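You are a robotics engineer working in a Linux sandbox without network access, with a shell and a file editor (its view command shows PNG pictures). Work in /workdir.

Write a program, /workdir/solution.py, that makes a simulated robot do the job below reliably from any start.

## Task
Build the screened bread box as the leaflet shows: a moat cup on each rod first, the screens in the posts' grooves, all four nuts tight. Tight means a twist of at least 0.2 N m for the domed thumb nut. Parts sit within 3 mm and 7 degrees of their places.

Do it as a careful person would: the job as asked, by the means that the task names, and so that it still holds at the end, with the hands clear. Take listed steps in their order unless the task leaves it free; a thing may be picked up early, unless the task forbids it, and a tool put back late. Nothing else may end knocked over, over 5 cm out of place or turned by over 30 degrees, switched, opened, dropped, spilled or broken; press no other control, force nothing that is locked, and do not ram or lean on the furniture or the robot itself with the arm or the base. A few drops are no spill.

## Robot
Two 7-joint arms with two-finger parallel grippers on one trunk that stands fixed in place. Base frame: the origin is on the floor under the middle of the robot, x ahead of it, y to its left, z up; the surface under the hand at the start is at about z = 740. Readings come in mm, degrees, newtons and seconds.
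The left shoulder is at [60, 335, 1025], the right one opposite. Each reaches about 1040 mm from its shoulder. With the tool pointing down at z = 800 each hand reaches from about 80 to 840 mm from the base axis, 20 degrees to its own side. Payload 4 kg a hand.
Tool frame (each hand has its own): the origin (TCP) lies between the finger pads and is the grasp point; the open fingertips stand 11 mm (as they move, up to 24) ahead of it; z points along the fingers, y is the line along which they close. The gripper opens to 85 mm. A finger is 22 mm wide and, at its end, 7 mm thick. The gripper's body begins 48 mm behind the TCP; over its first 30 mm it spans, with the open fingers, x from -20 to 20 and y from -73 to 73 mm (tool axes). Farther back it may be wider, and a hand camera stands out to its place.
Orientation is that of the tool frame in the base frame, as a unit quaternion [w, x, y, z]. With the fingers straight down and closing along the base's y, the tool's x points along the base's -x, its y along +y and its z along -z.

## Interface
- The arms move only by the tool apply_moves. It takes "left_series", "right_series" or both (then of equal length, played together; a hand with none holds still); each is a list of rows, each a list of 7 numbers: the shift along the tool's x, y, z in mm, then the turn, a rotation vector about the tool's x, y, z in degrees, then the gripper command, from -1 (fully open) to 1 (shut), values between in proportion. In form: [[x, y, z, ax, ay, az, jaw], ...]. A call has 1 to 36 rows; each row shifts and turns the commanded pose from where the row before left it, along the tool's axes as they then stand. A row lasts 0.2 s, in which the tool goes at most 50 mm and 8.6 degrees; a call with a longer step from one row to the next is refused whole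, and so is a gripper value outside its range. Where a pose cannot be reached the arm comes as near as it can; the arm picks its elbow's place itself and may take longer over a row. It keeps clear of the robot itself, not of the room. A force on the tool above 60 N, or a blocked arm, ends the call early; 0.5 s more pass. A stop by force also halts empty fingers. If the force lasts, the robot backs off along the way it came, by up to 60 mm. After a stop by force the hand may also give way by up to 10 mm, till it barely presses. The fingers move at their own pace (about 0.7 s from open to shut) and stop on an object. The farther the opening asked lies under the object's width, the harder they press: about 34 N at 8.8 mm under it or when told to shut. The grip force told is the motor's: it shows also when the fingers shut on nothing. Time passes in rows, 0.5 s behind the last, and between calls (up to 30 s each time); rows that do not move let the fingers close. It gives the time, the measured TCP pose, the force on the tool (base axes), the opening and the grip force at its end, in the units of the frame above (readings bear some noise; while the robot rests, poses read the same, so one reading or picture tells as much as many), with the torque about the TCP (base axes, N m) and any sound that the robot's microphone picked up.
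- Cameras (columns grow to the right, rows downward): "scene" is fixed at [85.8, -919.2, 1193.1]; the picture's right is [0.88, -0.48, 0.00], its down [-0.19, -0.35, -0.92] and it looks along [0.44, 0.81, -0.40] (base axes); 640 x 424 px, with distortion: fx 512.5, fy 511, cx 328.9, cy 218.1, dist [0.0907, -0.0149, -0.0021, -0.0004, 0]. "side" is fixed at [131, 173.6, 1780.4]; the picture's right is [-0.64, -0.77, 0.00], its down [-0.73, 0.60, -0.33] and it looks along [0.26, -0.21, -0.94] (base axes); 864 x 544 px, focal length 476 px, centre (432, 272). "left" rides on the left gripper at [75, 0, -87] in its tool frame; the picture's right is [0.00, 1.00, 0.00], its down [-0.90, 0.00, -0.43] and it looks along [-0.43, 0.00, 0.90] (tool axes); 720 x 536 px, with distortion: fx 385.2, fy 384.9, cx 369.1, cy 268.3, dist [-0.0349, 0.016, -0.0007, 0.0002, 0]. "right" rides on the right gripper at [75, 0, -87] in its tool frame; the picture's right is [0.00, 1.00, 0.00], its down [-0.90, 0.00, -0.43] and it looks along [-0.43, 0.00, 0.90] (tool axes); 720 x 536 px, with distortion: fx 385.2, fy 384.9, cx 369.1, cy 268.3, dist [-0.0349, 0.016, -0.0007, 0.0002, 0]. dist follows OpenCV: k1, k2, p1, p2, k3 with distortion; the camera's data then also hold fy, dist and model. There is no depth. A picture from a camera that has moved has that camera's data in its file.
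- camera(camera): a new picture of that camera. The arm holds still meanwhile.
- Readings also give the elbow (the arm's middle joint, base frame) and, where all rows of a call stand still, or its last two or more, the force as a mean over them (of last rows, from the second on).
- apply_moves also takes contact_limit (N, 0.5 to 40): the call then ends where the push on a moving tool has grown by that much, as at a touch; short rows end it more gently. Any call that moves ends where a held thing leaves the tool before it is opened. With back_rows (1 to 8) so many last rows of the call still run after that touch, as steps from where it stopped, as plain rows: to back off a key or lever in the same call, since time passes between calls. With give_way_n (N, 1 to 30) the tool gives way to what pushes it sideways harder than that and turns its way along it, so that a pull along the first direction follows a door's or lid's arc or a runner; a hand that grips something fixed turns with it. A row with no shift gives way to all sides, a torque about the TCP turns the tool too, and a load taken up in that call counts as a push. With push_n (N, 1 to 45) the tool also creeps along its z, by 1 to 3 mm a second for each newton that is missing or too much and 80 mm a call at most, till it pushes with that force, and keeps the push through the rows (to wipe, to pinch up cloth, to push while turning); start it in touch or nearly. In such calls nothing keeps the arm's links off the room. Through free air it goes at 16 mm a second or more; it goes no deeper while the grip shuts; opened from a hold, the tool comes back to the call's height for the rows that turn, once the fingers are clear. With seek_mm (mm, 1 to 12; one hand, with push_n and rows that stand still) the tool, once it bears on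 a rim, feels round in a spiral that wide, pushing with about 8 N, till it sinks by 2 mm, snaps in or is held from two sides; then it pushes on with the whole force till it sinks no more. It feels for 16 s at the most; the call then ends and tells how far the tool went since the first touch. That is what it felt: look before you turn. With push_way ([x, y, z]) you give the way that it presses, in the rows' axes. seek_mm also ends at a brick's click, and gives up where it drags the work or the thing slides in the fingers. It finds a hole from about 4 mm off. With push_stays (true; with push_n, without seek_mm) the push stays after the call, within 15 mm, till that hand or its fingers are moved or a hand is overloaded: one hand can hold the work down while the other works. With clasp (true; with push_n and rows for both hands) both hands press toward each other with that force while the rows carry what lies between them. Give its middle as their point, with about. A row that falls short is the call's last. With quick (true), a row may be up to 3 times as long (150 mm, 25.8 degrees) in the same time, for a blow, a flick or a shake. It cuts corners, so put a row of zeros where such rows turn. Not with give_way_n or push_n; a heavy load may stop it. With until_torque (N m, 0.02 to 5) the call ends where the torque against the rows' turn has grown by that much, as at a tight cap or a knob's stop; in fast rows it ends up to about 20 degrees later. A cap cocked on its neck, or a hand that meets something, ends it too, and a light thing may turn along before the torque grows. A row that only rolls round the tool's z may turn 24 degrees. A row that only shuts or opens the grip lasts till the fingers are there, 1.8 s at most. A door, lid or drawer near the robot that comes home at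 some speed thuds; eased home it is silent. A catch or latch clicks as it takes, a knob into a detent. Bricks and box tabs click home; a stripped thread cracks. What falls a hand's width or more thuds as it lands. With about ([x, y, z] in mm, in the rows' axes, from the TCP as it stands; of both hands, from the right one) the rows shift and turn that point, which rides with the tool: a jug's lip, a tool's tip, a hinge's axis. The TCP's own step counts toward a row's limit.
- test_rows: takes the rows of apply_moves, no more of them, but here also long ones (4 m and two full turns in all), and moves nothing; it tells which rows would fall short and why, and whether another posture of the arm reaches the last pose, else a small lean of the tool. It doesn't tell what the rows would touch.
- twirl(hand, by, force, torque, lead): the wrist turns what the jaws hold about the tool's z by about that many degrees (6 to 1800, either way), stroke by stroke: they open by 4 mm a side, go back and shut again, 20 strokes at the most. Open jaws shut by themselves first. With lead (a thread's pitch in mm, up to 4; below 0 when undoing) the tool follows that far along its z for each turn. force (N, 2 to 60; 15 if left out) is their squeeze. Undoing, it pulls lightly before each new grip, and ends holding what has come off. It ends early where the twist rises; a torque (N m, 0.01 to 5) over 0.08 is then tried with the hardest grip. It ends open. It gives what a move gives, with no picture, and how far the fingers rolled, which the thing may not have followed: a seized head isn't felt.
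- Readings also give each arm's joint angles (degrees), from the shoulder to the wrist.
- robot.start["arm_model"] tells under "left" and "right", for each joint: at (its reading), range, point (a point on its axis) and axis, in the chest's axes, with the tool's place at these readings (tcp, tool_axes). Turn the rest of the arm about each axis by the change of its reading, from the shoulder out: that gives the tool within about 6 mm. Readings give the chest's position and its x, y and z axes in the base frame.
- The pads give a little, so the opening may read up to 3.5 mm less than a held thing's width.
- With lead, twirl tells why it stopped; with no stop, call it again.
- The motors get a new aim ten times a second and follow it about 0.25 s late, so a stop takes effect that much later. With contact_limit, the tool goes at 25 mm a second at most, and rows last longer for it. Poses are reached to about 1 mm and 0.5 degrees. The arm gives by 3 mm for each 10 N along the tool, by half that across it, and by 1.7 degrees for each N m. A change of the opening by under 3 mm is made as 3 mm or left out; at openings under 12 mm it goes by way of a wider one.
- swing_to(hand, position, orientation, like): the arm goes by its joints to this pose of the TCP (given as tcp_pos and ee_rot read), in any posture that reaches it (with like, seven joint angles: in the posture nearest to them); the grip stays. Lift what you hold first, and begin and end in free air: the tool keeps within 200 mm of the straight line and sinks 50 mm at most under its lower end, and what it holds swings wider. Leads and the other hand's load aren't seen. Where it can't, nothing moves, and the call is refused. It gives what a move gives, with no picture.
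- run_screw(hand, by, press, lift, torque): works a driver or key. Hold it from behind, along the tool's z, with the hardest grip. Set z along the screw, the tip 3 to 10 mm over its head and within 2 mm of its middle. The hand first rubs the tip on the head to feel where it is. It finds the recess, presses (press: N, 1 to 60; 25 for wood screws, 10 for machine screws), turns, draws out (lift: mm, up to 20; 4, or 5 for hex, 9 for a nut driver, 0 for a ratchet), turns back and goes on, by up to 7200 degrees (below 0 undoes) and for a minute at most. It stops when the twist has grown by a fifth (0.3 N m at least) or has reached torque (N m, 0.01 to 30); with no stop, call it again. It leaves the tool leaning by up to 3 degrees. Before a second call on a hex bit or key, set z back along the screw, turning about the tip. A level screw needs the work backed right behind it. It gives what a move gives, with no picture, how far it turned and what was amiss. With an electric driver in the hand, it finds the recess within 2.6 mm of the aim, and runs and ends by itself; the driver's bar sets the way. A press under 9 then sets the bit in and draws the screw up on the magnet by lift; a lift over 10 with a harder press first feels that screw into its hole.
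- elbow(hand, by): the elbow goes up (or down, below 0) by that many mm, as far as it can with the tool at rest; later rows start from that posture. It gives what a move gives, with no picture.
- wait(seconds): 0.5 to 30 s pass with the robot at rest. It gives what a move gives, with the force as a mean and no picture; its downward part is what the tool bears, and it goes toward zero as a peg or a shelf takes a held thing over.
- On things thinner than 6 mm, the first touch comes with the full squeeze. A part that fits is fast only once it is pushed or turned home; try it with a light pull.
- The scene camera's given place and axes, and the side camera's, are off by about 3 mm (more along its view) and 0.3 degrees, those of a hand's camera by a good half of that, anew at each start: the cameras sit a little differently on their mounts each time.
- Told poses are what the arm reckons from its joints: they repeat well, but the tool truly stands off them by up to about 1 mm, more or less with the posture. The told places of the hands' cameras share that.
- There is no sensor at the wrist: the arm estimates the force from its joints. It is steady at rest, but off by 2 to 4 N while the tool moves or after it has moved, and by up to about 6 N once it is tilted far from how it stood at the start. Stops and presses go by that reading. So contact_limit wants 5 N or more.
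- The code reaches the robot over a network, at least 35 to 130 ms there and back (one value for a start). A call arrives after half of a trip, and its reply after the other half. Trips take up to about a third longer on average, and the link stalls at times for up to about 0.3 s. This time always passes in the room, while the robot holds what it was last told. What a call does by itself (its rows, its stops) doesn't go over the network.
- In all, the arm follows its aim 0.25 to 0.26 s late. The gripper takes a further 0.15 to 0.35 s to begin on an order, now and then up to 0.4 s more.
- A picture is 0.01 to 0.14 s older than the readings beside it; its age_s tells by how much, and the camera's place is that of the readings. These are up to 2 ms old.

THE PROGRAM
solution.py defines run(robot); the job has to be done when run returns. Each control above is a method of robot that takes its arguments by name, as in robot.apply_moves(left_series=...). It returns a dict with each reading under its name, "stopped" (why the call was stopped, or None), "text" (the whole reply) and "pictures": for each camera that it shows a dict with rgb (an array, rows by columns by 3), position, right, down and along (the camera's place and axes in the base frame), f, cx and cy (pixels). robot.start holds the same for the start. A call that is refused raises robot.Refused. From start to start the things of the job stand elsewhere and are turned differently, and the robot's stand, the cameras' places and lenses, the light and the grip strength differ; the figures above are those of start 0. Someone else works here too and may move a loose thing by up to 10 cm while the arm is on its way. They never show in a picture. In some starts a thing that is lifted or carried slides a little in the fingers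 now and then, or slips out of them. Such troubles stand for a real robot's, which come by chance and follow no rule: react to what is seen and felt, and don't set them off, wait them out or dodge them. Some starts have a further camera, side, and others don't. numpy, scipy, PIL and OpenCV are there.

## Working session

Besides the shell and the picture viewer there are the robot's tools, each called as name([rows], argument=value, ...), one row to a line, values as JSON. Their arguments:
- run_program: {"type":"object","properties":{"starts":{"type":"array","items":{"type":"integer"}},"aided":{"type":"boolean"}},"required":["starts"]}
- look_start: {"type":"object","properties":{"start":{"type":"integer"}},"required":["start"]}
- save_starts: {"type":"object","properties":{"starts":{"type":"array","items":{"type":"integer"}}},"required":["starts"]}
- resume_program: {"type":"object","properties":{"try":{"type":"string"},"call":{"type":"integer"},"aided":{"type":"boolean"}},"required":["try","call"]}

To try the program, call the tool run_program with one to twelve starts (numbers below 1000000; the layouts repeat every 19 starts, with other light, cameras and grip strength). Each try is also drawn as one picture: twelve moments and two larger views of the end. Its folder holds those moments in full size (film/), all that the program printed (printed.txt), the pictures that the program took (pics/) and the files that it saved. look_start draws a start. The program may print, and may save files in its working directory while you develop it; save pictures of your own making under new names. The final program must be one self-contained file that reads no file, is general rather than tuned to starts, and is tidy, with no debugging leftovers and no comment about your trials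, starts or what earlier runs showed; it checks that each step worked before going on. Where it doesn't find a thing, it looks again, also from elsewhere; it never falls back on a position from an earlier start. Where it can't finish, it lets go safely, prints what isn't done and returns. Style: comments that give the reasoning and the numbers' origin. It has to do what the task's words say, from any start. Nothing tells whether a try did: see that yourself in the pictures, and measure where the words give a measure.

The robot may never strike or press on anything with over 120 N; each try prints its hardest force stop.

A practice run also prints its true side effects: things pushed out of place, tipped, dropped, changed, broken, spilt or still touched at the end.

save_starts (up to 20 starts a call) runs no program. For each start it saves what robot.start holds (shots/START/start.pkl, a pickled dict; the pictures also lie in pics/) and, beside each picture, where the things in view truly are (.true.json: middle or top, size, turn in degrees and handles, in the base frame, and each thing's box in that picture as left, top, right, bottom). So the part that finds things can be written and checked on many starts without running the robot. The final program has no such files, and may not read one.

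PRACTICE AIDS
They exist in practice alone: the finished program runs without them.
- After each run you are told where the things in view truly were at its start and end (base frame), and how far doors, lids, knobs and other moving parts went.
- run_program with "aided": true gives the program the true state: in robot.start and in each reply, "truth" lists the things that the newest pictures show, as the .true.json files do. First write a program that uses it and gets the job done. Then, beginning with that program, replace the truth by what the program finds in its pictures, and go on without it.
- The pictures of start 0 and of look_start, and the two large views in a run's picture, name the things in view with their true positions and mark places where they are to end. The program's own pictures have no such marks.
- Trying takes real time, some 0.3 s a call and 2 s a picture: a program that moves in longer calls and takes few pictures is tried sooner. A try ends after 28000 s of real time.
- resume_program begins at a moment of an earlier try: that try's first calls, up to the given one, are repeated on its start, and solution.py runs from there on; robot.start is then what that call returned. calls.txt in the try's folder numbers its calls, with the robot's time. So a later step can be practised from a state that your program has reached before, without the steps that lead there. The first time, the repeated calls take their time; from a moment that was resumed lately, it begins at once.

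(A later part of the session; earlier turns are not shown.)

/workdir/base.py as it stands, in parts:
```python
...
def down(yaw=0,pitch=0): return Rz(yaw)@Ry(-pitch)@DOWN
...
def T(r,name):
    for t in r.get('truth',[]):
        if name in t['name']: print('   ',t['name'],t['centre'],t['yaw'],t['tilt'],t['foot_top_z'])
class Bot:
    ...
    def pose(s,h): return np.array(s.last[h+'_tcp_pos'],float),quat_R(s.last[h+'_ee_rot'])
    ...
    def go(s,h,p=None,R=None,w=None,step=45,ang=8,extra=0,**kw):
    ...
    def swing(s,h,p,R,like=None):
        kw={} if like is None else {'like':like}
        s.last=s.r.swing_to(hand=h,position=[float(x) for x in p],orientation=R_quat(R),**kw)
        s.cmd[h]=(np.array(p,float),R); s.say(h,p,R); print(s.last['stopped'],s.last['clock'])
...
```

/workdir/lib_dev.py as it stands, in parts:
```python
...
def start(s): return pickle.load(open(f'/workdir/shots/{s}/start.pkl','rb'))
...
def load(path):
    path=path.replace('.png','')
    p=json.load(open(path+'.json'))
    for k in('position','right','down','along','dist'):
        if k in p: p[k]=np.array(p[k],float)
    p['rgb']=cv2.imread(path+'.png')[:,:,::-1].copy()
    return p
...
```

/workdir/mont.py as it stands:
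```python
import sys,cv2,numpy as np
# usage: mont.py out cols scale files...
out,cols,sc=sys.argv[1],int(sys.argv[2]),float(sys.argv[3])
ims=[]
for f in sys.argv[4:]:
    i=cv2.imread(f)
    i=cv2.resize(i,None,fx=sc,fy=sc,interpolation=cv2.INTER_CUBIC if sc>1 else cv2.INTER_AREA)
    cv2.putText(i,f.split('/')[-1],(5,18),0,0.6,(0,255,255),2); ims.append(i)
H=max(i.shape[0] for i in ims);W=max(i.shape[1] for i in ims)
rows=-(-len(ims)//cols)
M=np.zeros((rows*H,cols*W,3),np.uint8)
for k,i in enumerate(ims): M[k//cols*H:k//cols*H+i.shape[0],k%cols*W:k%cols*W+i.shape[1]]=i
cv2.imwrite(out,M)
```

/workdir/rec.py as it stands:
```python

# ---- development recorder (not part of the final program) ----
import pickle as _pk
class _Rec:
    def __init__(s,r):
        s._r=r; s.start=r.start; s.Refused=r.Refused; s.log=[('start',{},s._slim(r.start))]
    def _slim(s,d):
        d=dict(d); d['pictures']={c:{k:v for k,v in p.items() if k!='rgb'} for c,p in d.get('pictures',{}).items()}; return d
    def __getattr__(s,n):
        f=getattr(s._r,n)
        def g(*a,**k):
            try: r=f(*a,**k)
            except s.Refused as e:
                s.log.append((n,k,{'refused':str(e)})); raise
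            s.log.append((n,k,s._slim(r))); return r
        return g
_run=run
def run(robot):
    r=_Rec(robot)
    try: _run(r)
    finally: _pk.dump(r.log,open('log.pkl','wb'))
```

View /workdir/v1.png

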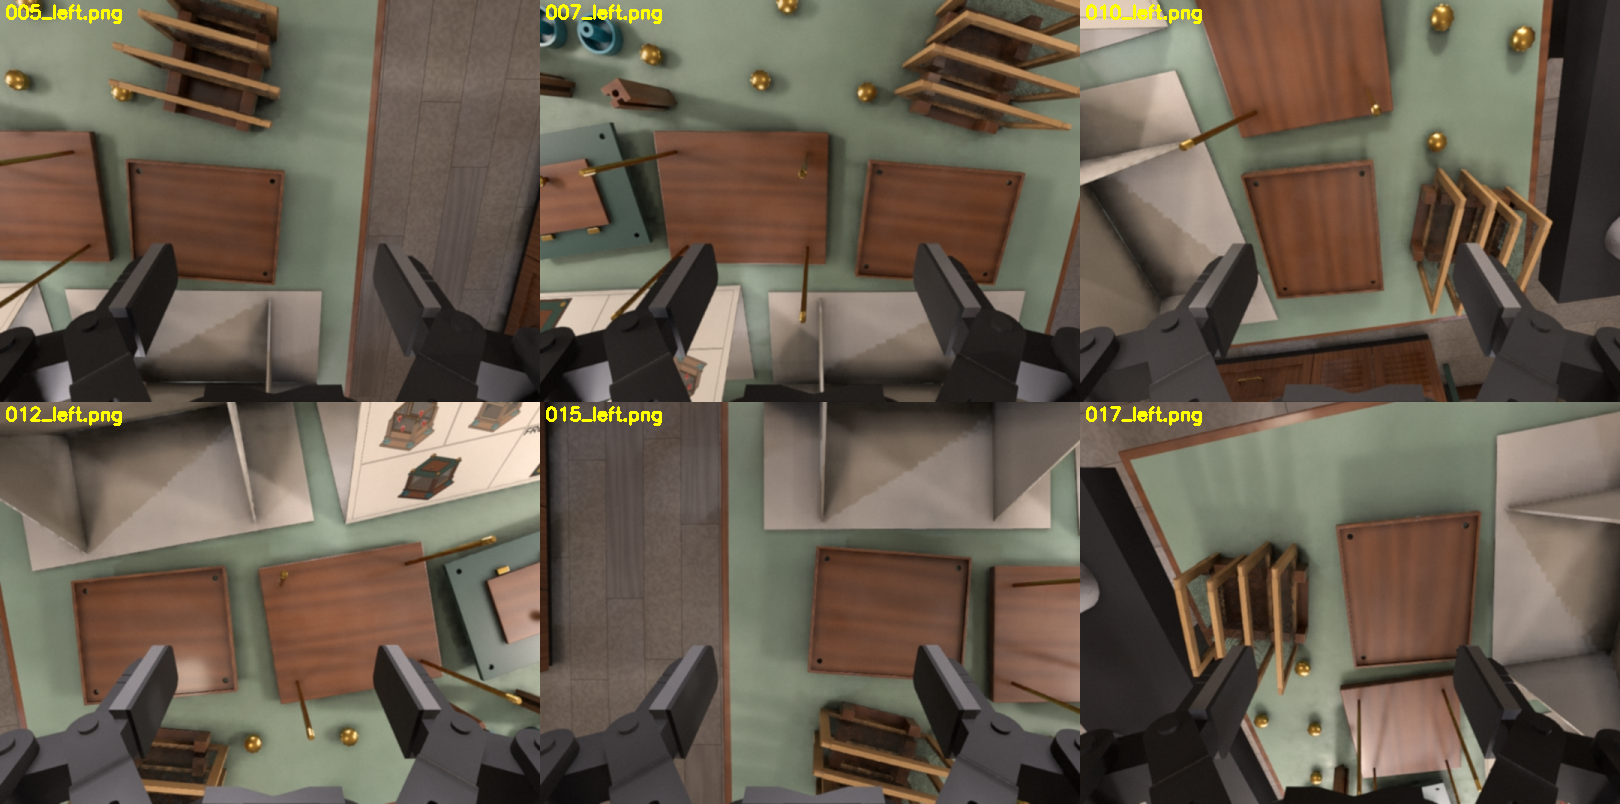

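View /workdir/v2.png

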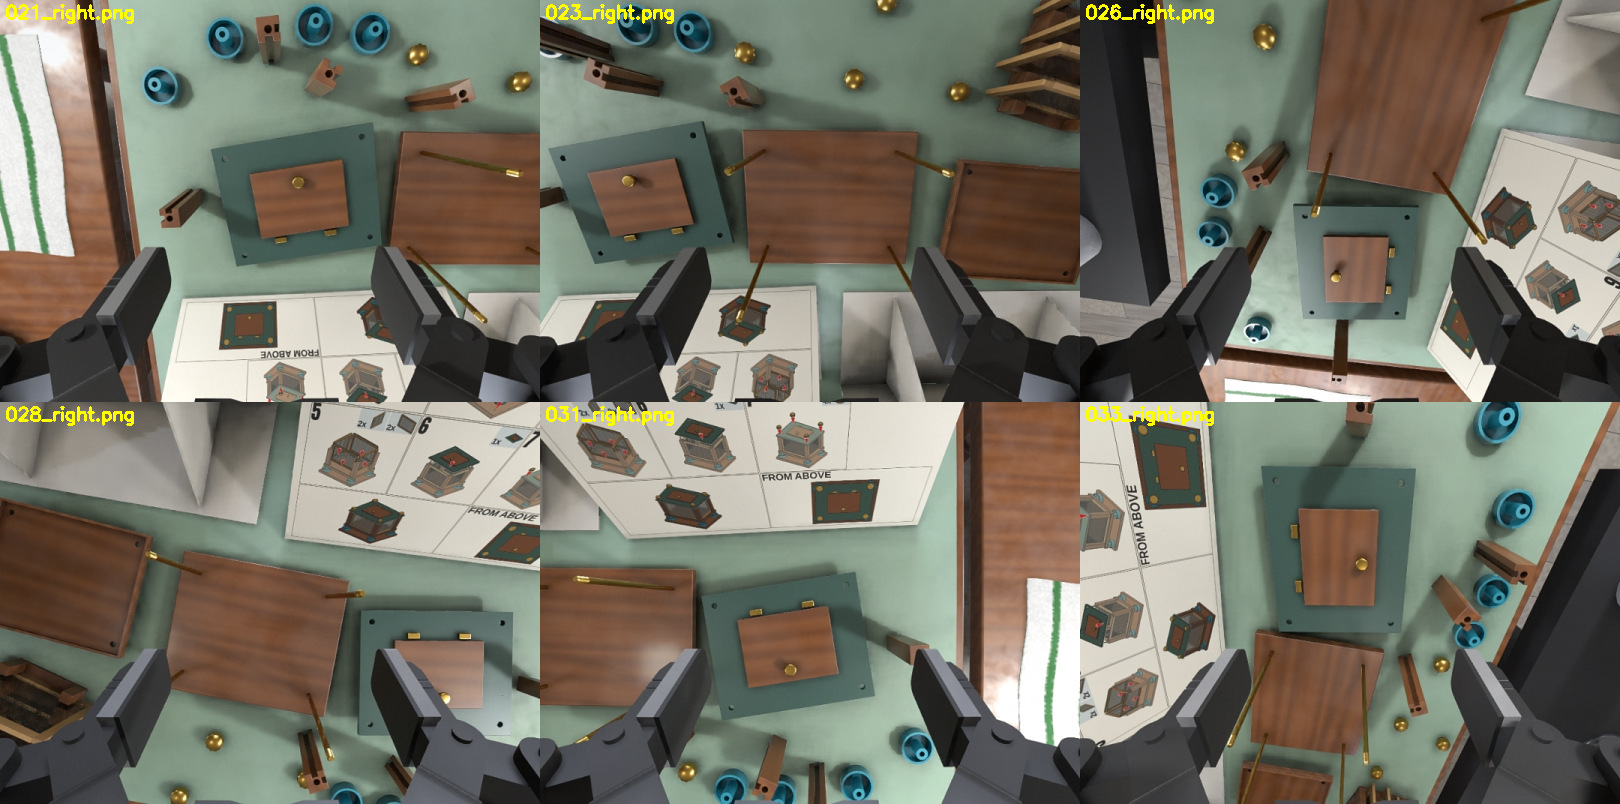

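```bash
cd /workdir && python - <<'E'
from lib_dev import *
d=start(0)
print(d.keys())
for h in ('left','right'):
    m=d['arm_model'][h]
    for k,v in m.items(): print(h,k,v)
print(json.dumps(json.load(open('shots/0/pics/000_right.true.json')))[:2500])
for s in range(19):
    d=start(s); print(s,d['left_joint angles'],d['right_joint angles'],d['chest axes'][0])
E
cat runs/006_start0/solution.py | sed -n '/^def run/,/development/p'; cat runs/006_start0/printed.txt | tail -40
```

```text
dict_keys(['stopped', 'text', 'clock', 'left_tcp_pos', 'left_ee_rot', 'left_force', 'left_ft_torque', 'left_width', 'left_grasp_force', 'left_joint angles', 'left_elbow', 'right_tcp_pos', 'right_ee_rot', 'right_force', 'right_ft_torque', 'right_width', 'right_grasp_force', 'right_joint angles', 'right_elbow', 'chest position', 'chest axes', 'pictures', 'arm_model'])
left at [-3.54, 32.55, -39.3, 81.5, 20.86, 73.27, 142.69]
left range [[-175.0, 175.0], [-126.0, 126.0], [-175.0, 175.0], [2.0, 145.0], [-175.0, 175.0], [-117.0, 117.0], [-175.0, 175.0]]
left point [[60.0, 330.0, -128.4], [59.7, 335.4, 0.0], [172.3, 348.7, 177.3], [282.2, 350.6, 356.8], [437.9, 224.5, 299.1], [518.5, 162.8, 268.7], [518.5, 162.7, 101.2]]
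left axis [[0.0, 0.0, -1.0], [-0.0618, 0.9981, 0.0], [0.5371, 0.0332, 0.8429], [0.485, 0.8054, -0.3408], [0.7619, -0.5805, -0.2873], [0.6061, 0.7954, 0.0002], [0.0005, -0.0001, -1.0]]
left slides [False, False, False, False, False, False, False]
left tcp [518.5, 162.7, -40.8]
left tool_axes [[-1.0, -0.0001, -0.0005], [-0.0001, 1.0, -0.0001], [0.0005, -0.0001, -1.0]]
right at [-41.32, 35.54, -82.75, 88.01, 35.3, 87.41, 138.36]
right range [[-175.0, 175.0], [-126.0, 126.0], [-175.0, 175.0], [2.0, 145.0], [-175.0, 175.0], [-117.0, 117.0], [-175.0, 175.0]]
right point [[60.0, -330.0, -128.4], [56.5, -334.0, 0.0], [144.1, -419.6, 171.2], [232.6, -496.3, 346.1], [384.9, -354.0, 340.3], [463.9, -283.6, 335.6], [463.9, -283.6, 168.1]]
right axis [[0.0, 0.0, 1.0], [0.6603, 0.751, 0.0], [-0.4365, 0.3838, -0.8137], [-0.5228, 0.6278, 0.5766], [-0.7469, -0.6634, 0.045], [-0.6641, 0.7477, -0.0008], [-0.0006, 0.0005, 1.0]]
right slides [False, False, False, False, False, False, False]
right tcp [464.0, -283.7, 26.1]
right tool_axes [[-1.0, 0.0005, -0.0006], [0.0005, 1.0, -0.0005], [0.0006, -0.0005, -1.0]]
{"time_s": 0.0, "things": [{"name": "bread box plinth", "centre": [510.0, -40.0, 831.0], "size": [236.0, 196.0, 181.0], "yaw": -90.0, "tilt": 0, "foot_top_z": [740.0, 921.0], "box": [472, 113, 741, 378]}, {"name": "rimmed floor board", "centre": [541.0, 231.0, 768.0], "size": [211.0, 171.0, 13.0], "yaw": -94.0, "tilt": 0, "foot_top_z": [762.0, 775.0], "box": [714, 258, 741, 315]}, {"name": "green roof board", "centre": [501.0, -295.0, 769.0], "size": [211.0, 171.0, 14.0], "yaw": -81.0, "tilt": 0, "foot_top_z": [762.0, 776.0], "box": [224, 100, 465, 300]}, {"name": "moat cup", "centre": [293.0, -211.0, 756.0], "size": [46.0, 46.0, 32.0], "yaw": -91.0, "tilt": 0, "foot_top_z": [740.0, 772.0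], "box": [433, -12, 466, -5]}, {"name": "grooved post", "centre": [371.0, -141.0, 792.0], "size": [22.0, 22.0, 105.0], "yaw": -62.0, "tilt": 0, "foot_top_z": [740.0, 845.0], "box": [504, 34, 595, 85]}, {"name": "moat cup", "centre": [285.0, -281.0, 756.0], "size": [46.0, 46.0, 32.0], "yaw": -95.0, "tilt": 0, "foot_top_z": [740.0, 772.0]}, {"name": "grooved post", "centre": [354.0, -276.0, 792.0], "size": [22.0, 22.0, 105.0], "yaw": 65.0, "tilt": 0, "foot_top_z": [740.0, 845.0], "box": [354, 2, 398, 62]}, {"name": "moat cup", "centre": [300.0, -391.0, 756.0], "size": [46.0, 46.0, 32.0], "yaw": -90.0, "tilt": 0, "foot_top_z": [740.0, 772.0], "box": [213, -12, 262, 3]}, {"name": "grooved post", "centre": [315.0, -335.0, 792.0], "size": [22.0, 22.0, 105.0], "yaw": 7.0, "tilt": 0, "foot_top_z": [740.0, 845.0], "box": [276, -12, 319, 9]}, {"name": "moat cup", "centre": [355.0, -477.0, 756.0], "size": [46.0, 46.0, 32.0], "yaw": 70.0, "tilt": 0, "foot_top_z": [740.0, 772.0], "box": [114, 13, 177, 74]}, {"name": "grooved post", "centre": [504.0, -446.0, 792.0], "size": [22.0, 22.0, 105.0], "yaw": -178.0, "tilt": 0, "foot_top_z": [740.0, 845.0], "box": [150, 195, 224, 255]}, {"name": "long fly screen", "centre": [383.0, 245.0, 798.0], "size": [166.0, 6.0, 104.0], "yaw": -105.0, "tilt": 0, "foot_top_z": [746.0, 850.0]}, {"name": "long fly screen", "centre": [350.0, 254.0, 798.0], "size": [166.0, 6.0, 104.0], "yaw": -105.0, "tilt": 0, "foot_top_z": [746.0, 850.0]}, {"name": "short fly screen", "centre": [317.0, 263.0, 798.0], "size": [126.0, 6.0, 104.0], "yaw": -105.0, "tilt": 0, "foot_top_z": [746.0, 850.0]}, {"name": "short fly screen", "centre": [284.0, 271.0, 798.0], "size": [126.0, 6.0, 104.0], "yaw": -105.0, "tilt": 0, "foot_top_z": [746.0, 850.0]}, {"name": "domed thumb nut",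 
0 [-3.5, 32.6, -39.3, 81.5, 20.9, 73.3, 142.7] [-41.3, 35.5, -82.7, 88.0, 35.3, 87.4, 138.4] [1.0, 0.0004, 0.0]
1 [11.3, 35.2, -29.8, 66.7, 16.8, 82.2, 141.3] [12.7, 36.0, 50.7, 76.6, -27.5, 80.0, -142.8] [1.0, 0.0004, 0.0]
2 [0.0, 12.5, -27.1, 89.1, 5.8, 79.7, 152.5] [-6.3, 29.2, -41.5, 76.2, 19.1, 81.6, 145.7] [1.0, 0.0004, 0.0]
3 [15.7, 24.2, -26.4, 76.8, 10.6, 81.4, 138.4] [-24.8, 26.3, -53.7, 87.3, 21.5, 77.2, 149.2] [1.0, 0.0, 0.0]
4 [-7.3, 31.8, -41.9, 83.7, 21.7, 72.7, 143.1] [-38.5, 38.7, -80.0, 93.0, 38.6, 81.3, 134.4] [1.0, 0.0004, 0.0]
5 [-24.7, 28.5, -59.6, 81.8, 24.6, 83.5, 145.4] [-2.9, 31.4, -40.8, 74.9, 20.2, 80.9, 143.3] [1.0, 0.0, 0.0]
6 [13.6, 35.7, -26.8, 66.4, 15.4, 81.3, 141.7] [-29.7, 32.9, -57.4, 89.3, 28.5, 73.7, 148.2] [1.0, 0.0, 0.0]
7 [-17.6, 25.4, -46.6, 83.4, 18.5, 79.0, 150.3] [5.2, 19.2, -32.6, 78.0, 10.2, 85.7, 142.9] [1.0, 0.0, 0.0]
8 [-27.9, 24.2, -57.7, 80.2, 20.3, 86.5, 151.3] [-23.1, 34.3, -60.3, 89.4, 30.6, 74.2, 138.6] [1.0, 0.0004, 0.0]
9 [-8.4, 27.1, -40.1, 78.7, 17.2, 80.4, 148.5] [-21.8, 32.2, -61.6, 81.5, 28.2, 82.8, 140.5] [1.0, 0.0004, 0.0]
10 [-14.0, 23.6, -41.8, 78.7, 15.6, 83.6, 152.9] [6.8, 23.0, -34.7, 81.2, 13.1, 79.9, 138.3] [1.0, 0.0, 0.0]
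11 [-27.3, 38.5, -75.2, 83.0, 37.1, 86.3, 133.2] [-29.2, 41.8, -62.2, 79.2, 36.7, 80.4, 147.4] [1.0, 0.0, 0.0]
12 [-12.3, 29.6, -43.7, 86.6, 21.0, 72.2, 145.8] [-30.7, 38.3, -72.6, 90.9, 37.2, 78.5, 133.9] [1.0, 0.0004, 0.0]
13 [1.7, 19.3, -36.5, 79.8, 11.4, 84.6, 142.3] [-34.7, 35.4, -77.2, 85.8, 34.5, 86.0, 137.5] [1.0, 0.0004, 0.0]
14 [-7.8, 29.6, -39.3, 84.6, 19.1, 72.6, 146.4] [-24.6, 33.5, -63.7, 85.6, 30.3, 79.5, 139.2] [1.0, 0.0004, 0.0]
15 [-5.0, 29.5, -40.4, 75.5, 18.9, 81.7, 145.6] [-7.3, 31.6, -44.4, 78.9, 22.0, 78.3, 142.8] [1.0, 0.0, 0.0]
16 [1.4, 33.4, -37.9, 74.1, 20.1, 79.1, 141.5] [31.8, 25.7, 65.4, 78.1, -23.3, 90.4, -148.9] [1.0, 0.0004, 0.0]
17 [33.2, 37.0, 64.1, 82.0, -33.2, 81.5, -148.9] [5.5, 20.9, -34.4, 78.5, 11.7, 84.2, 140.6] [1.0, 0.0, 0.0]
18 [7.2, 21.7, -32.3, 82.2, 11.6, 79.4, 140.2] [-45.8, 33.6, -85.0, 87.2, 33.4, 89.5, 141.5] [1.0, 0.0004, 0.0]
def run(robot):
    b=Bot(robot)
    R=down(0,0)
    for k in range(2):
        b.go('right',[470,-290,960],R)
        for z in (950,945,942,939,936): b.go('right',[470,-290,z],R,step=2)
    b.go('right',[470,-290,960],R)
    for z in (950,945,942,939,936): b.go('right',[470,-290,z],R,step=10,extra=4)
    b.go('right',[400,-400,1000],R)
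    # floor board side pinch
    a=-94.3; c=np.array([542,231.5,0]); u=np.array([np.cos(np.radians(a)),np.sin(np.radians(a)),0]); Z=np.array([0,0,1.])
    def side(phi):
        z=u*np.cos(np.radians(phi))-Z*np.sin(np.radians(phi)); x=-np.cross(Z,u); y=np.cross(z,x)
        return np.stack([x,y,z],1)
    print(side(30))
    edge=c-105*u+762*Z
    def tcp(corner,phi,w,s,tip):
        Rr=side(phi); up=Rr[:,1]*np.sign(Rr[2,1])
        return corner+up*w/2+Rr[:,2]*(s-tip)
    b.go('left',[500,400,1000],down(0))
    b.swing('left',[545,390,950],side(30),like=[-50,60,-30,60,-20,90,40])
    p=tcp(edge-2*Z,30,36,22,23)
    b.go('left',p-side(30)[:,2]*40+[0,0,20],side(30),w=36)
    robot.camera(camera='left')
    b.go('left',p-side(30)[:,2]*30,side(30))
    b.go('left',p,side(30),contact_limit=8,step=8)
    r=robot.camera(camera='left'); T(r,'floor')
    r=robot.camera(camera='scene')
    for h,phi,w in ((12,25,32),(24,19,26),(35,12,20),(35,12,0)):
        b.go('left',tcp(edge+h*Z+u*h*h/330,phi,max(w,13),22,24),side(phi),w=w,step=4,ang=2)
        r=robot.camera(camera='left'); T(r,'floor')
    b.go('left',w=0); print(b.last['left_grasp_force'])
    b.go('left',tcp(edge+90*Z,0,13,22,24),side(0),step=8,ang=2)
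    r=robot.camera(camera='left'); T(r,'floor')
    b.go('left',tcp(edge+170*Z,0,13,22,24),side(0),step=20)
    r=b.last=robot.wait(seconds=20); print(r['left_force'],r['left_ft_torque'],r['left_width'])
    r=robot.camera(camera='left'); T(r,'floor')
    r=robot.camera(camera='scene')
r [ 470 -290  939] e [-0.4 -0.4 -0.1] [0. 0. 0.] F [0.8, -0.8, 0.5] w 85.1 J [-39, 42, -76, 101, 43, 72, 133]
r [ 470 -290  936] e [-0.1 -0.1  0. ] [0. 0. 0.] F [-0.6, -0.5, 1.0] w 85.1 J [-39, 42, -75, 101, 44, 72, 132]
r [ 470 -290  960] e [-0.8 -1.1  0.5] [ 0.   -0.11  0.  ] F [-0.3, -0.1, -0.6] w 85.1 J [-40, 41, -77, 99, 41, 75, 134]
r [ 470 -290  950] e [-0.3 -0.7 -1. ] [0. 0. 0.] F [0.6, -0.1, 0.5] w 85.1 J [-40, 42, -76, 100, 42, 74, 134]
r [ 470 -290  945] e [-0.2 -0.9 -0.2] [0. 0. 0.] F [0.7, -0.6, -0.2] w 85.1 J [-40, 42, -76, 100, 43, 73, 133]
r [ 470 -290  942] e [ 0.  -1.2 -0.2] [0. 0. 0.] F [0.7, 0.3, -0.2] w 85.1 J [-40, 42, -76, 100, 43, 72, 133]
r [ 470 -290  939] e [ 0.1 -0.6  0.1] [0. 0. 0.] F [-0.2, -0.9, 1.2] w 85.1 J [-39, 42, -75, 101, 43, 72, 133]
r [ 470 -290  936] e [-0.1 -0.7 -0.1] [0. 0. 0.] F [-0.8, -0.3, 0.3] w 85.1 J [-39, 42, -75, 101, 43, 72, 133]
r [ 470 -290  960] e [-0.4 -0.8  0.2] [ 0.   -0.11  0.  ] F [-0.5, 0.0, 0.3] w 85.1 J [-40, 41, -77, 99, 41, 75, 134]
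r [ 470 -290  950] e [-0.7 -0.4 -0.3] [0. 0. 0.] F [0.3, -1.6, 0.3] w 85.1 J [-40, 41, -76, 100, 42, 73, 134]
r [ 470 -290  945] e [-0.6 -0.4 -0.4] [0. 0. 0.] F [0.0, -1.5, 0.7] w 85.1 J [-40, 42, -76, 100, 42, 73, 133]
r [ 470 -290  942] e [-0.5 -0.6 -0.1] [0. 0. 0.] F [-1.0, 0.5, 0.6] w 85.1 J [-39, 42, -75, 101, 43, 72, 133]
r [ 470 -290  939] e [-0.4 -0.7 -0.1] [0. 0. 0.] F [-0.9, -1.0, -0.7] w 85.1 J [-39, 42, -75, 101, 43, 72, 133]
r [ 470 -290  936] e [-0.3 -0.4 -0.4] [0. 0. 0.] F [0.0, -0.8, 0.7] w 85.1 J [-39, 42, -75, 101, 43, 72, 133]
r [ 400 -400 1000] e [-0.8  0.  -0.4] [ 0.11 -0.23  0.  ] F [-1.1, -0.9, -1.4] w 85.1 J [-69, 37, -92, 105, 38, 79, 149]
[[-0.99718513  0.03748936 -0.06493348]
 [ 0.07497873  0.49859257 -0.86358766]
 [-0.         -0.8660254  -0.5       ]]
l [ 500  400 1000] e [-0.5 -0.6  0.3] [-0.23 -0.11  0.  ] F [0.1, 0.8, 0.1] w 85.1 J [-37, 26, -42, 88, 18, 72, 172]
l [545 390 950] e [ 0.   0.8 -0.1] [-0.07 -0.24  0.21] F [-0.4, 0.9, 1.4] w 85.1 J [-60, 88, -99, 68, 31, 91, 170]
None 28.7
l [551.9 362.6 816.1] e [ 0.  -0.2  0.4] [-0.42 -0.19  0.05] F [1.3, 1.6, 1.2] w 35.5 J [-59, 101, -96, 71, 42, 85, 175]
l [551.2 354.  791.1] e [-0.1  0.1  0.4] [-0.32 -0.04  0.09] F [-0.6, 1.1, 1.9] w 35.5 J [-59, 103, -94, 72, 44, 83, 176]
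l [549.3 328.1 776.1] e [-0.3 -0.5 -0.2] [-0.22 -0.04  0.09] F [1.1, 1.7, 0.7] w 35.5 J [-58, 105, -94, 75, 46, 79, 174]
    rimmed floor board [541.0, 231.0, 768.0] -94.0 0 [762.0, 775.0]
l [549.5 330.8 789.3] e [-0.2  0.4 -0. ] [0.1  0.08 0.17] F [0.7, 2.7, 0.0] w 31.4 J [-58, 107, -97, 72, 44, 83, 175]
    rimmed floor board [541.0, 228.0, 772.0] -94.0 4 [759.0, 786.0]
l [549.6 332.1 798.9] e [-0.2 -0.  -0.3] [ 0.06 -0.04  0.1 ] F [-0.3, 2.2, -0.3] w 25.9 J [-57, 112, -103, 69, 44, 87, 175]
    rimmed floor board [540.0, 225.0, 777.0] -94.0 8 [756.0, 797.0]
l [549.6 332.4 807.2] e [-0.3 -0.1  0.1] [0.11 0.19 0.16] F [0.5, 1.9, -0.9] w 20.0 J [-56, 117, -110, 66, 45, 92, 175]
    rimmed floor board [540.0, 222.0, 781.0] -94.0 12 [753.0, 809.0]
l [549.6 333.1 803.8] e [-0.   0.4  0.2] [0.43 0.1  0.07] F [-0.1, 1.9, -0.4] w 12.9 J [-56, 117, -109, 66, 45, 92, 175]
    rimmed floor board [540.0, 222.0, 781.0] -94.0 12 [753.0, 809.0]
l [549.6 333.1 803.8] e [-0.   0.5  0.3] [0.43 0.1  0.07] F [-0.1, 2.1, -0.3] w 12.9 J [-56, 117, -109, 66, 45, 92, 175]
34.0
l [550.  338.2 858.5] e [ 0.3 -0.1 -0.1] [ 0.24 -0.09  0.  ] F [1.1, 3.5, -2.6] w 12.9 J [-55, 119, -114, 63, 37, 95, 175]
    rimmed floor board [540.0, 225.0, 859.0] -94.0 1 [852.0, 867.0]
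l [550.  338.2 938.5] e [-0.2 -0.5  0.9] [ 0.24 -0.09  0.  ] F [1.0, 4.2, -2.1] w 12.9 J [-55, 114, -117, 68, 33, 92, 167]
[1.2, 4.3, -2.2] [-0.08, 0.18, -0.31] 12.9
    rimmed floor board [540.0, 225.0, 940.0] -94.0 1 [932.0, 948.0]
```

```bash
mkdir -p /workdir/exp && cd /workdir && cat > xkin.py <<'E'

def rotv(v):
    return Rot.from_rotvec(v).as_matrix()
class Chain:
    def __init__(s,model,start):
        A=np.array(start['chest axes'],float).T; o=np.array(start['chest position'],float)
        s.at=np.array(model['at'],float); s.pt=np.array(model['point'])@A.T+o
        ax=np.array(model['axis'])@A.T; s.ax=ax/np.linalg.norm(ax,axis=1)[:,None]
        s.tcp=A@np.array(model['tcp'])+o; s.R=Rot.from_matrix(A@np.array(model['tool_axes']).T).as_matrix(); s.rng=np.array(model['range'],float)
        s.K=np.array([np.cross(np.eye(3),a) for a in s.ax]); s.K2=s.K@s.K
    def fk(s,q):
        n=len(q); a=np.radians(q-s.at); R=np.tile(np.eye(3),(n,1,1)); t=np.zeros((n,3)); P=np.empty((n,7,3)); A=np.empty((n,7,3))
        for i in range(7):
            P[:,i]=R@s.pt[i]+t; A[:,i]=R@s.ax[i]
            R=R@(np.eye(3)+np.sin(a[:,i])[:,None,None]*s.K[i]+(1-np.cos(a[:,i]))[:,None,None]*s.K2[i])
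            t=P[:,i]-R@s.pt[i]
        p=R@s.tcp+t
        return p,R@s.R,np.concatenate([np.cross(A,p[:,None]-P)/300,A],2).transpose(0,2,1),P
    def step(s,q,p1,R1,damp=1e-3):
        p,R,J,P=s.fk(q)
        e=np.concatenate([(p1-p)/300,Rot.from_matrix(R1@R.transpose(0,2,1)).as_rotvec()],1)
        dq=(J.transpose(0,2,1)@np.linalg.solve(J@J.transpose(0,2,1)+damp*np.eye(6),e[...,None]))[...,0]
        dq*=np.minimum(1,0.5/np.maximum(1e-9,np.abs(dq).max(1)))[:,None]
        return q+np.degrees(dq),np.linalg.norm(e,axis=1)*300,P
    def margin(s,q): return np.minimum(q-s.rng[:,0],s.rng[:,1]-q).min(-1)
    def postures(s,p,R,n=300):
        q=np.random.default_rng(1).uniform(s.rng[:,0],s.rng[:,1],(n,7))
        for k in range(40): q,e,P=s.step(q,p,R,1e-2 if k<20 else 1e-4)
        q=(q+180)%360-180
        return q[(e<1)&(s.margin(q)>3)&(P[:,3,2]>930)]
    def follow(s,q,path):
        m=np.full(len(q),99.); low=np.full(len(q),9999.); Q=[q]
        for (p0,R0),(p1,R1) in zip(path,path[1:]):
            rv=Rot.from_matrix(R1@R0.T).as_rotvec(); n=int(max(1,np.linalg.norm(p1-p0)/20,np.linalg.norm(rv)/0.08))+1
            for k in range(1,n+1):
                for _ in range(2): q,e,P=s.step(q,p0+(p1-p0)*k/n,rotv(rv*k/n)@R0)
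                m=np.minimum(m,np.where(e<4,s.margin(q),-99)); m=np.minimum(m,np.abs(q[:,1])+5); m=np.minimum(m,(P[:,3,2]-950)/3)
            Q.append(q)
        return m,np.array(Q)
    def best(s,path):
        path=[(np.array(p,float),R) for p,R in path]
        q=s.postures(*path[0])
        if not len(q): return -999,None
        m,Q=s.follow(q,path); k=np.argmax(m)
        return m[k],Q[:,k]
Z=np.array([0,0,1.])
def hdir(a): return np.array([np.cos(np.radians(a)),np.sin(np.radians(a)),0])
def ready(b,h,path):
    ch=Chain(b.r.start['arm_model'][h],b.r.start) if 'arm_model' in b.r.start else None
    m,Q=ch.best(path); print('margin',round(m,1),None if Q is None else np.round(Q[0]))
    b.swing(h,*path[0],like=[float(x) for x in Q[0]])
E
cat > mk.sh <<'E'
#!/bin/bash
cat base.py xkin.py exp/$1.py rec.py > solution.py
E
chmod +x mk.sh
cat > t.py <<'E'
exec(open('base.py').read()); exec(open('xkin.py').read())
from lib_dev import *
import time
d=start(0); ch=Chain(d['arm_model']['right'],d)
def cup_tcp(c,yaw,t=39,b=19):
    R=down(yaw,t); corner=np.array(c,float)+b*Z
    return corner-R@[11,0,24],R
t0=time.time()
for c in ([355,-477,740],[300,-391,740],[285,-281,740],[293,-211,740],[440,-130,754],[440,50,754],[580,50,754],[580,-130,754]):
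    o=[]
    for yaw in range(0,360,30):
        p,R=cup_tcp(c,yaw); m,Q=ch.best([(p+200*Z,R),(p,R)]); o.append(int(m))
    print(c,o)
print(time.time()-t0)
E
python t.py
```

```text
[355, -477, 740] [-11, 7, 25, 37, 23, 16, 20, 33, 29, 11, -7, -999]
[300, -391, 740] [-999, -11, 7, 22, 32, 26, 25, 32, 22, 7, -10, -999]
[285, -281, 740] [-999, -999, -11, 6, 20, 30, 27, 27, 29, 18, 3, -15]
[293, -211, 740] [-999, -999, -999, 2, 18, 32, 27, 23, 28, 29, 15, -1]
[440, -130, 754] [6, -1, 8, 26, 46, 24, 7, -999, 9, 27, 43, 23]
[440, 50, 754] [34, 20, 20, 34, 55, 25, -999, -999, -999, -999, 25, 53]
[580, 50, 754] [48, 39, 43, 53, 32, -999, -999, -999, -999, -999, 13, 53]
[580, -130, 754] [26, 22, 34, 55, 28, -999, -999, -999, -999, 15, 47, 41]
6.234934568405151
```

```bash
cd /workdir && cat > exp/cup.py <<'E'
def cup_tcp(c,yaw,t=39,b=19):
    R=down(yaw,t); corner=np.array(c,float)+b*Z
    return corner-R@[11,0,24],R
def near(r,name,c):
    L=[t for t in r.get('truth',[]) if name in t['name']]
    if L:
        t=min(L,key=lambda t:np.linalg.norm(np.array(t['centre'][:2])-c[:2])); print('   ',t['name'],t['centre'],t['yaw'],t['tilt'],t['foot_top_z'])
def cup(b,c,y0,rod,y1,off=(0,0)):
    h='right'; robot=b.r; c=np.array(c,float); rod=np.array(rod,float)
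    p,R=cup_tcp(c,y0); q,S=cup_tcp(rod,y1); q=q+[*off,0]
    up=lambda p,z:np.array([p[0],p[1],z])
    b.go(h,up(b.cmd[h][0],1080))
    ready(b,h,[(up(p,1080),R),(p,R),(up(p,1000),R),(up(q,1000),S),(q,S)])
    b.go(h,p+60*Z,w=30); robot.camera(camera=h)
    b.go(h,p+10*Z); b.go(h,p,step=5,contact_limit=8); robot.camera(camera=h)
    b.go(h,w=0); near(robot.camera(camera=h),'cup',c)
    b.go(h,up(p,1000)); b.go(h,up(q,1000),S)
    b.go(h,q+175*Z,step=10); near(robot.camera(camera=h),'cup',rod)
    r=b.go(h,q+150*Z,step=4,contact_limit=6)
    if r['stopped']:
        near(robot.camera(camera=h),'cup',rod)
        r=b.last=robot.apply_moves(right_series=[[0]*6+[1]]*3,push_n=8,seek_mm=4,push_way=[float(x) for x in S.T@-Z]); print(r['text'][:600])
        b.cmd[h]=(b.pose(h)[0],S); q[:2]=b.pose(h)[0][:2]
    b.go(h,q+100*Z,step=5,contact_limit=8)
    b.go(h,q+8*Z,step=5,contact_limit=8)
    b.go(h,q-6*Z,step=2,contact_limit=6)
    near(robot.camera(camera=h),'cup',rod)
    b.go(h,w=30)
    b.go(h,up(q,1000)); r=robot.camera(camera=h); near(r,'cup',rod); near(r,'plinth',rod)
def run(robot):
    b=Bot(robot)
    b.go('left',[400,450,1080])
    cup(b,[355,-477,740],90,[580,50,754],52)
    cup(b,[300,-391,740],100,[580,-130,754],90,(2.5,0))
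E
./mk.sh cup
```

```text
(no output)
```

run_program(starts=[0], aided=true)

```text
start 0: the program ran to its end; ended at 82 s after 45 calls; force stops 0; side effects: none; picture: runs/008_start0/film.png
truly, at the start (base frame, mm): bread box plinth middle [510.0, -40.0, 831.0], turned -90.0 degrees; rimmed floor board middle [541.0, 231.0, 768.0], turned -94.0 degrees; green roof board middle [501.0, -295.0, 769.0], turned -81.0 degrees; moat cup middle [293.0, -211.0, 756.0], turned -91.0 degrees; grooved post middle [371.0, -141.0, 792.0], turned -62.0 degrees; moat cup middle [285.0, -281.0, 756.0], turned -95.0 degrees; grooved post middle [354.0, -276.0, 792.0], turned 65.0 degrees; moat cup middle [300.0, -391.0, 756.0], turned -90.0 degrees; grooved post middle [315.0, -335.0, 792.0], turned 7.0 degrees; moat cup middle [355.0, -477.0, 756.0], turned 70.0 degrees; grooved post middle [504.0, -446.0, 792.0], turned -178.0 degrees; long fly screen middle [383.0, 245.0, 798.0], turned -105.0 degrees; long fly screen middle [350.0, 254.0, 798.0], turned -105.0 degrees; short fly screen middle [317.0, 263.0, 798.0], turned -105.0 degrees; short fly screen middle [284.0, 271.0, 798.0], turned -105.0 degrees; domed thumb nut middle [348.0, -10.0, 750.0], turned -51.0 degrees
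truly, at the end (base frame, mm): bread box plinth middle [511.0, -40.0, 831.0], turned -90.0 degrees; rimmed floor board middle [541.0, 231.0, 768.0], turned -94.0 degrees; green roof board middle [501.0, -295.0, 769.0], turned -81.0 degrees; moat cup middle [293.0, -211.0, 756.0], turned -91.0 degrees; grooved post middle [371.0, -141.0, 792.0], turned -62.0 degrees; moat cup middle [285.0, -281.0, 756.0], turned -95.0 degrees; grooved post middle [354.0, -276.0, 792.0], turned 65.0 degrees; moat cup middle [580.0, -129.0, 772.0], turned -102.0 degrees; grooved post middle [315.0, -335.0, 792.0], turned 7.0 degrees; moat cup middle [581.0, 51.0, 772.0], turned 32.0 degrees; grooved post middle [504.0, -446.0, 792.0], turned -178.0 degrees; long fly screen middle [383.0, 245.0, 798.0], turned -105.0 degrees; long fly screen middle [350.0, 254.0, 798.0], turned -105.0 degrees; short fly screen middle [317.0, 263.0, 798.0], turned -105.0 degrees; short fly screen middle [284.0, 271.0, 798.0], turned -105.0 degrees; domed thumb nut middle [348.0, -10.0, 750.0], turned -51.0 degrees
.5  784.6] e [-0.   0.3 -0.1] [ 0.06 -0.   -0.02] F [-0.2, -0.2, 1.3] w 15.5 J [-85, 73, -70, 119, 40, 59, -87]
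    moat cup [300.0, -391.0, 756.0] -90.0 0 [740.0, 772.0]
r [ 301.1 -397.5 1000. ] e [0.1 0.2 0.2] [0.07 0.13 0.12] F [0.4, 0.4, -0.5] w 15.5 J [-92, 55, -94, 108, 16, 82, -89]
r [ 582.5 -136.6 1000. ] e [-0.3 -0.6 -0.2] [ 0.18 -0.15 -0.05] F [-0.2, -0.5, 1.4] w 15.5 J [-34, 54, -72, 79, 16, 61, -116]
r [ 582.5 -136.6  973.6] e [-0.1  0.4  1.3] [ 0.18 -0.15 -0.05] F [-0.3, -0.3, -0.9] w 15.5 J [-33, 55, -70, 81, 16, 58, -114]
    moat cup [583.0, -130.0, 947.0] -101.0 0 [930.0, 963.0]
STOP stopped in row 5 (right hand): the force on the tool changed by as much as was asked; the commanded pose now lies on the row's line, as far along as the tool got
r [ 582.5 -136.6  948.6] e [-0.6  0.6 15.4] [ 0.18 -0.    0.  ] F [-1.9, 0.1, 0.6] w 15.5 J [-33, 56, -70, 82, 16, 57, -114]
    moat cup [582.0, -130.0, 936.0] -101.0 0 [920.0, 952.0]
clock: 71.2
left_tcp_pos: [400.3, 449.0, 1079.4]
left_ee_rot: [0.0, 0.0, 1.0, 0.0]
left_force: [-0.8, -1.6, 1.9]
left_mean force: [-0.69, -1.54, 1.78]
left_ft_torque: [0.25, 0.05, 0.06]
left_width: 85.1
left_grasp_force: 0.2
left_joint angles: [-75.3, 22.2, -78.8, 91.3, 21.9, 84.5, 175.2]
left_elbow: [89.1, 480.9, 1416.9]
right_tcp_pos: [580.4, -136.1, 883.6]
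right_ee_rot: [-0.237, 0.666, -0.666, -0.239]
right_force: [0.0, 0.5, 0.5]
right_mean force: [-0.74, 0.07, 0.69]
right_ft_torque: [-0.31, 0.01, 0.06]
right_width: 15.5
right_grasp_force: 33.7
right_joint angles: [-32.2, 61.3, -64.1, 87.4,
r [ 580.4 -136.1  898.6] e [0.6 0.  0.5] [ 0.18 -0.    0.  ] F [-0.5, -2.2, -2.3] w 15.5 J [-32, 60, -65, 87, 17, 49, -110]
r [ 580.4 -136.1  806.6] e [-0.6  1.1 -0.2] [0.33 0.15 0.05] F [0.3, 0.4, 0.3] w 15.5 J [-31, 68, -59, 90, 21, 40, -107]
STOP stopped in row 6 (right hand): the force on the tool changed by as much as was asked; the commanded pose now lies on the row's line, as far along as the tool got
r [ 580.4 -136.1  792.6] e [-0.2  0.9  7.7] [0.33 0.15 0.05] F [-1.7, -0.9, 1.6] w 15.5 J [-30, 68, -58, 90, 21, 39, -107]
    moat cup [580.0, -129.0, 772.0] -102.0 0 [756.0, 788.0]
r [ 580.2 -135.2  800.3] e [0. 0. 0.] [0. 0. 0.] F [-1.4, -0.6, 1.2] w 30.3 J [-30, 68, -58, 90, 21, 39, -107]
r [ 580.4 -136.1 1000. ] e [0.  1.4 0.6] [0. 0. 0.] F [0.8, 1.4, 0.2] w 30.3 J [-33, 52, -68, 80, 12, 60, -113]
    moat cup [580.0, -129.0, 772.0] -102.0 0 [756.0, 788.0]
    bread box plinth [511.0, -40.0, 831.0] -90.0 0 [740.0, 921.0]
```

```bash
cd /workdir && head -22 runs/008_start0/printed.txt | cut -c1-170; python - <<'E'
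import pickle
L=pickle.load(open('/workdir/runs/008_start0/log.pkl','rb'))
for n,k,r in L:
    if 'seek_mm' in k: print(r['text'][600:]); print({a:b for a,b in r.items() if not a.startswith(('left','right')) and a not in('text','truth')})
E
ls runs/008_start0/pics | grep right.png | tr '\n' ' '; python mont.py v1.png 3 0.75 $(ls runs/008_start0/pics/*right.png | sed -n 2,7p)
```

```text
l [ 400  450 1080] e [-0.1 -0.3 -0.3] [0. 0. 0.] F [0.3, -0.7, 1.6] w 85.1 J [-76, 22, -79, 91, 22, 84, 175]
r [ 464.2 -283.2 1080. ] e [-0.5 -0.2  0.2] [ 0.   -0.11  0.  ] F [-1.4, -0.5, -2.3] w 85.1 J [-41, 34, -84, 84, 34, 92, 140]
margin 24.0 [-86.  34. -60.  84.  -6.  96. -65.]
r [ 355.  -483.6 1080. ] e [ 0.  -0.1 -0.2] [ 0.15 -0.08  0.23] F [-0.5, -0.8, 1.0] w 85.1 J [-84, 32, -56, 84, -8, 96, -62]
None 15.0
r [ 355.  -483.6  844.6] e [-0.1  0.5 -0.3] [ 0.15 -0.08  0.23] F [-0.4, -0.7, -0.7] w 30.3 J [-78, 52, -46, 103, 5, 63, -56]
r [ 355.  -483.6  794.6] e [ 0.1  0.6 -0.7] [ 0.36 -0.08  0.23] F [-2.3, 0.4, 0.3] w 30.3 J [-76, 57, -43, 104, 7, 57, -54]
r [ 355.  -483.6  784.6] e [0.3 0.2 0.1] [ 0.07 -0.16  0.2 ] F [-0.5, 0.1, -0.6] w 30.3 J [-76, 58, -43, 104, 8, 56, -55]
r [ 355.  -483.6  784.6] e [0.4 0.2 0.1] [ 0.07 -0.16  0.2 ] F [-0.4, -0.1, -0.6] w 14.8 J [-76, 58, -43, 104, 8, 56, -55]
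    moat cup [356.0, -477.0, 756.0] 70.0 0 [740.0, 772.0]
r [ 355.  -483.6 1000. ] e [-0.2  0.3  0.6] [ 0.07 -0.16  0.2 ] F [-1.1, 1.3, -1.2] w 14.8 J [-83, 37, -54, 93, -4, 84, -59]
r [ 576.    44.8 1000. ] e [0.5 0.1 0.8] [-0.2   0.02  0.06] F [-1.7, -0.7, -1.5] w 14.8 J [15, 28, -20, 94, -10, 23, -150]
r [576.   44.8 973.6] e [-0.4 -0.1 -0.2] [-0.23 -0.    0.15] F [0.0, -0.7, -0.6] w 14.8 J [15, 30, -21, 97, -11, 19, -148]
    moat cup [579.0, 50.0, 945.0] 32.0 0 [929.0, 961.0]
r [576.   44.8 948.6] e [ 0.4 -0.   0.3] [-0.23 -0.    0.15] F [1.7, -0.6, -0.7] w 14.8 J [15, 32, -21, 98, -11, 15, -147]
r [576.   44.8 898.6] e [1.1 0.1 0.8] [-0.23 -0.    0.15] F [-0.8, -2.1, 0.4] w 14.8 J [14, 37, -22, 101, -12, 7, -144]
r [576.   44.8 806.6] e [1.1 1.2 1.3] [-0.17 -0.13  0.19] F [1.4, -2.7, 0.6] w 14.8 J [13, 49, -25, 104, -11, -6, -140]
STOP stopped in row 7 (right hand): the force on the tool changed by as much as was asked; the commanded pose now lies on the row's line, as far along as the tool got
r [576.   44.8 792.6] e [1.  1.3 7.8] [-0.23 -0.    0.15] F [-1.0, -1.1, -0.3] w 14.8 J [13, 50, -25, 104, -11, -7, -140]
    moat cup [581.0, 51.0, 772.0] 32.0 0 [756.0, 788.0]
r [577.   46.1 800.4] e [0. 0. 0.] [0. 0. 0.] F [-0.5, -0.5, -0.8] w 30.0 J [13, 50, -25, 104, -11, -7, -140]
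r [ 576.    44.8 1000. ] e [ 0.4 -0.8 -0.7] [0. 0. 0.] F [-0.5, -0.5, 0.0] w 30.0 J [17, 28, -18, 94, -14, 23, -147]
 18.3, 47.5, -110.3]
right_elbow: [364.9, -532.9, 1232.0]
right joints allow a turn about the tool's z of: [110.0, -320.0]
the right tool went since the first touch: [-1.2, 0.1, -80.3]
chest position: [0.1, 0.1, 1024.8]
chest axes: [[1.0, 0.0, 0.0], [0.0, 1.0, 0.0], [0.0, 0.0, 1.0]]
{'stopped': None, 'clock': 71.2, 'the right tool went since the first touch': [-1.2, 0.1, -80.3], 'chest position': [0.1, 0.1, 1024.8], 'chest axes': [[1.0, 0.0, 0.0], [0.0, 1.0, 0.0], [0.0, 0.0, 1.0]], 'pictures': {}}
000_right.png 006_right.png 009_right.png 012_right.png 017_right.png 023_right.png 027_right.png 032_right.png 035_right.png 038_right.png 043_right.png 045_right.png 052_right.png 055_right.png 
```

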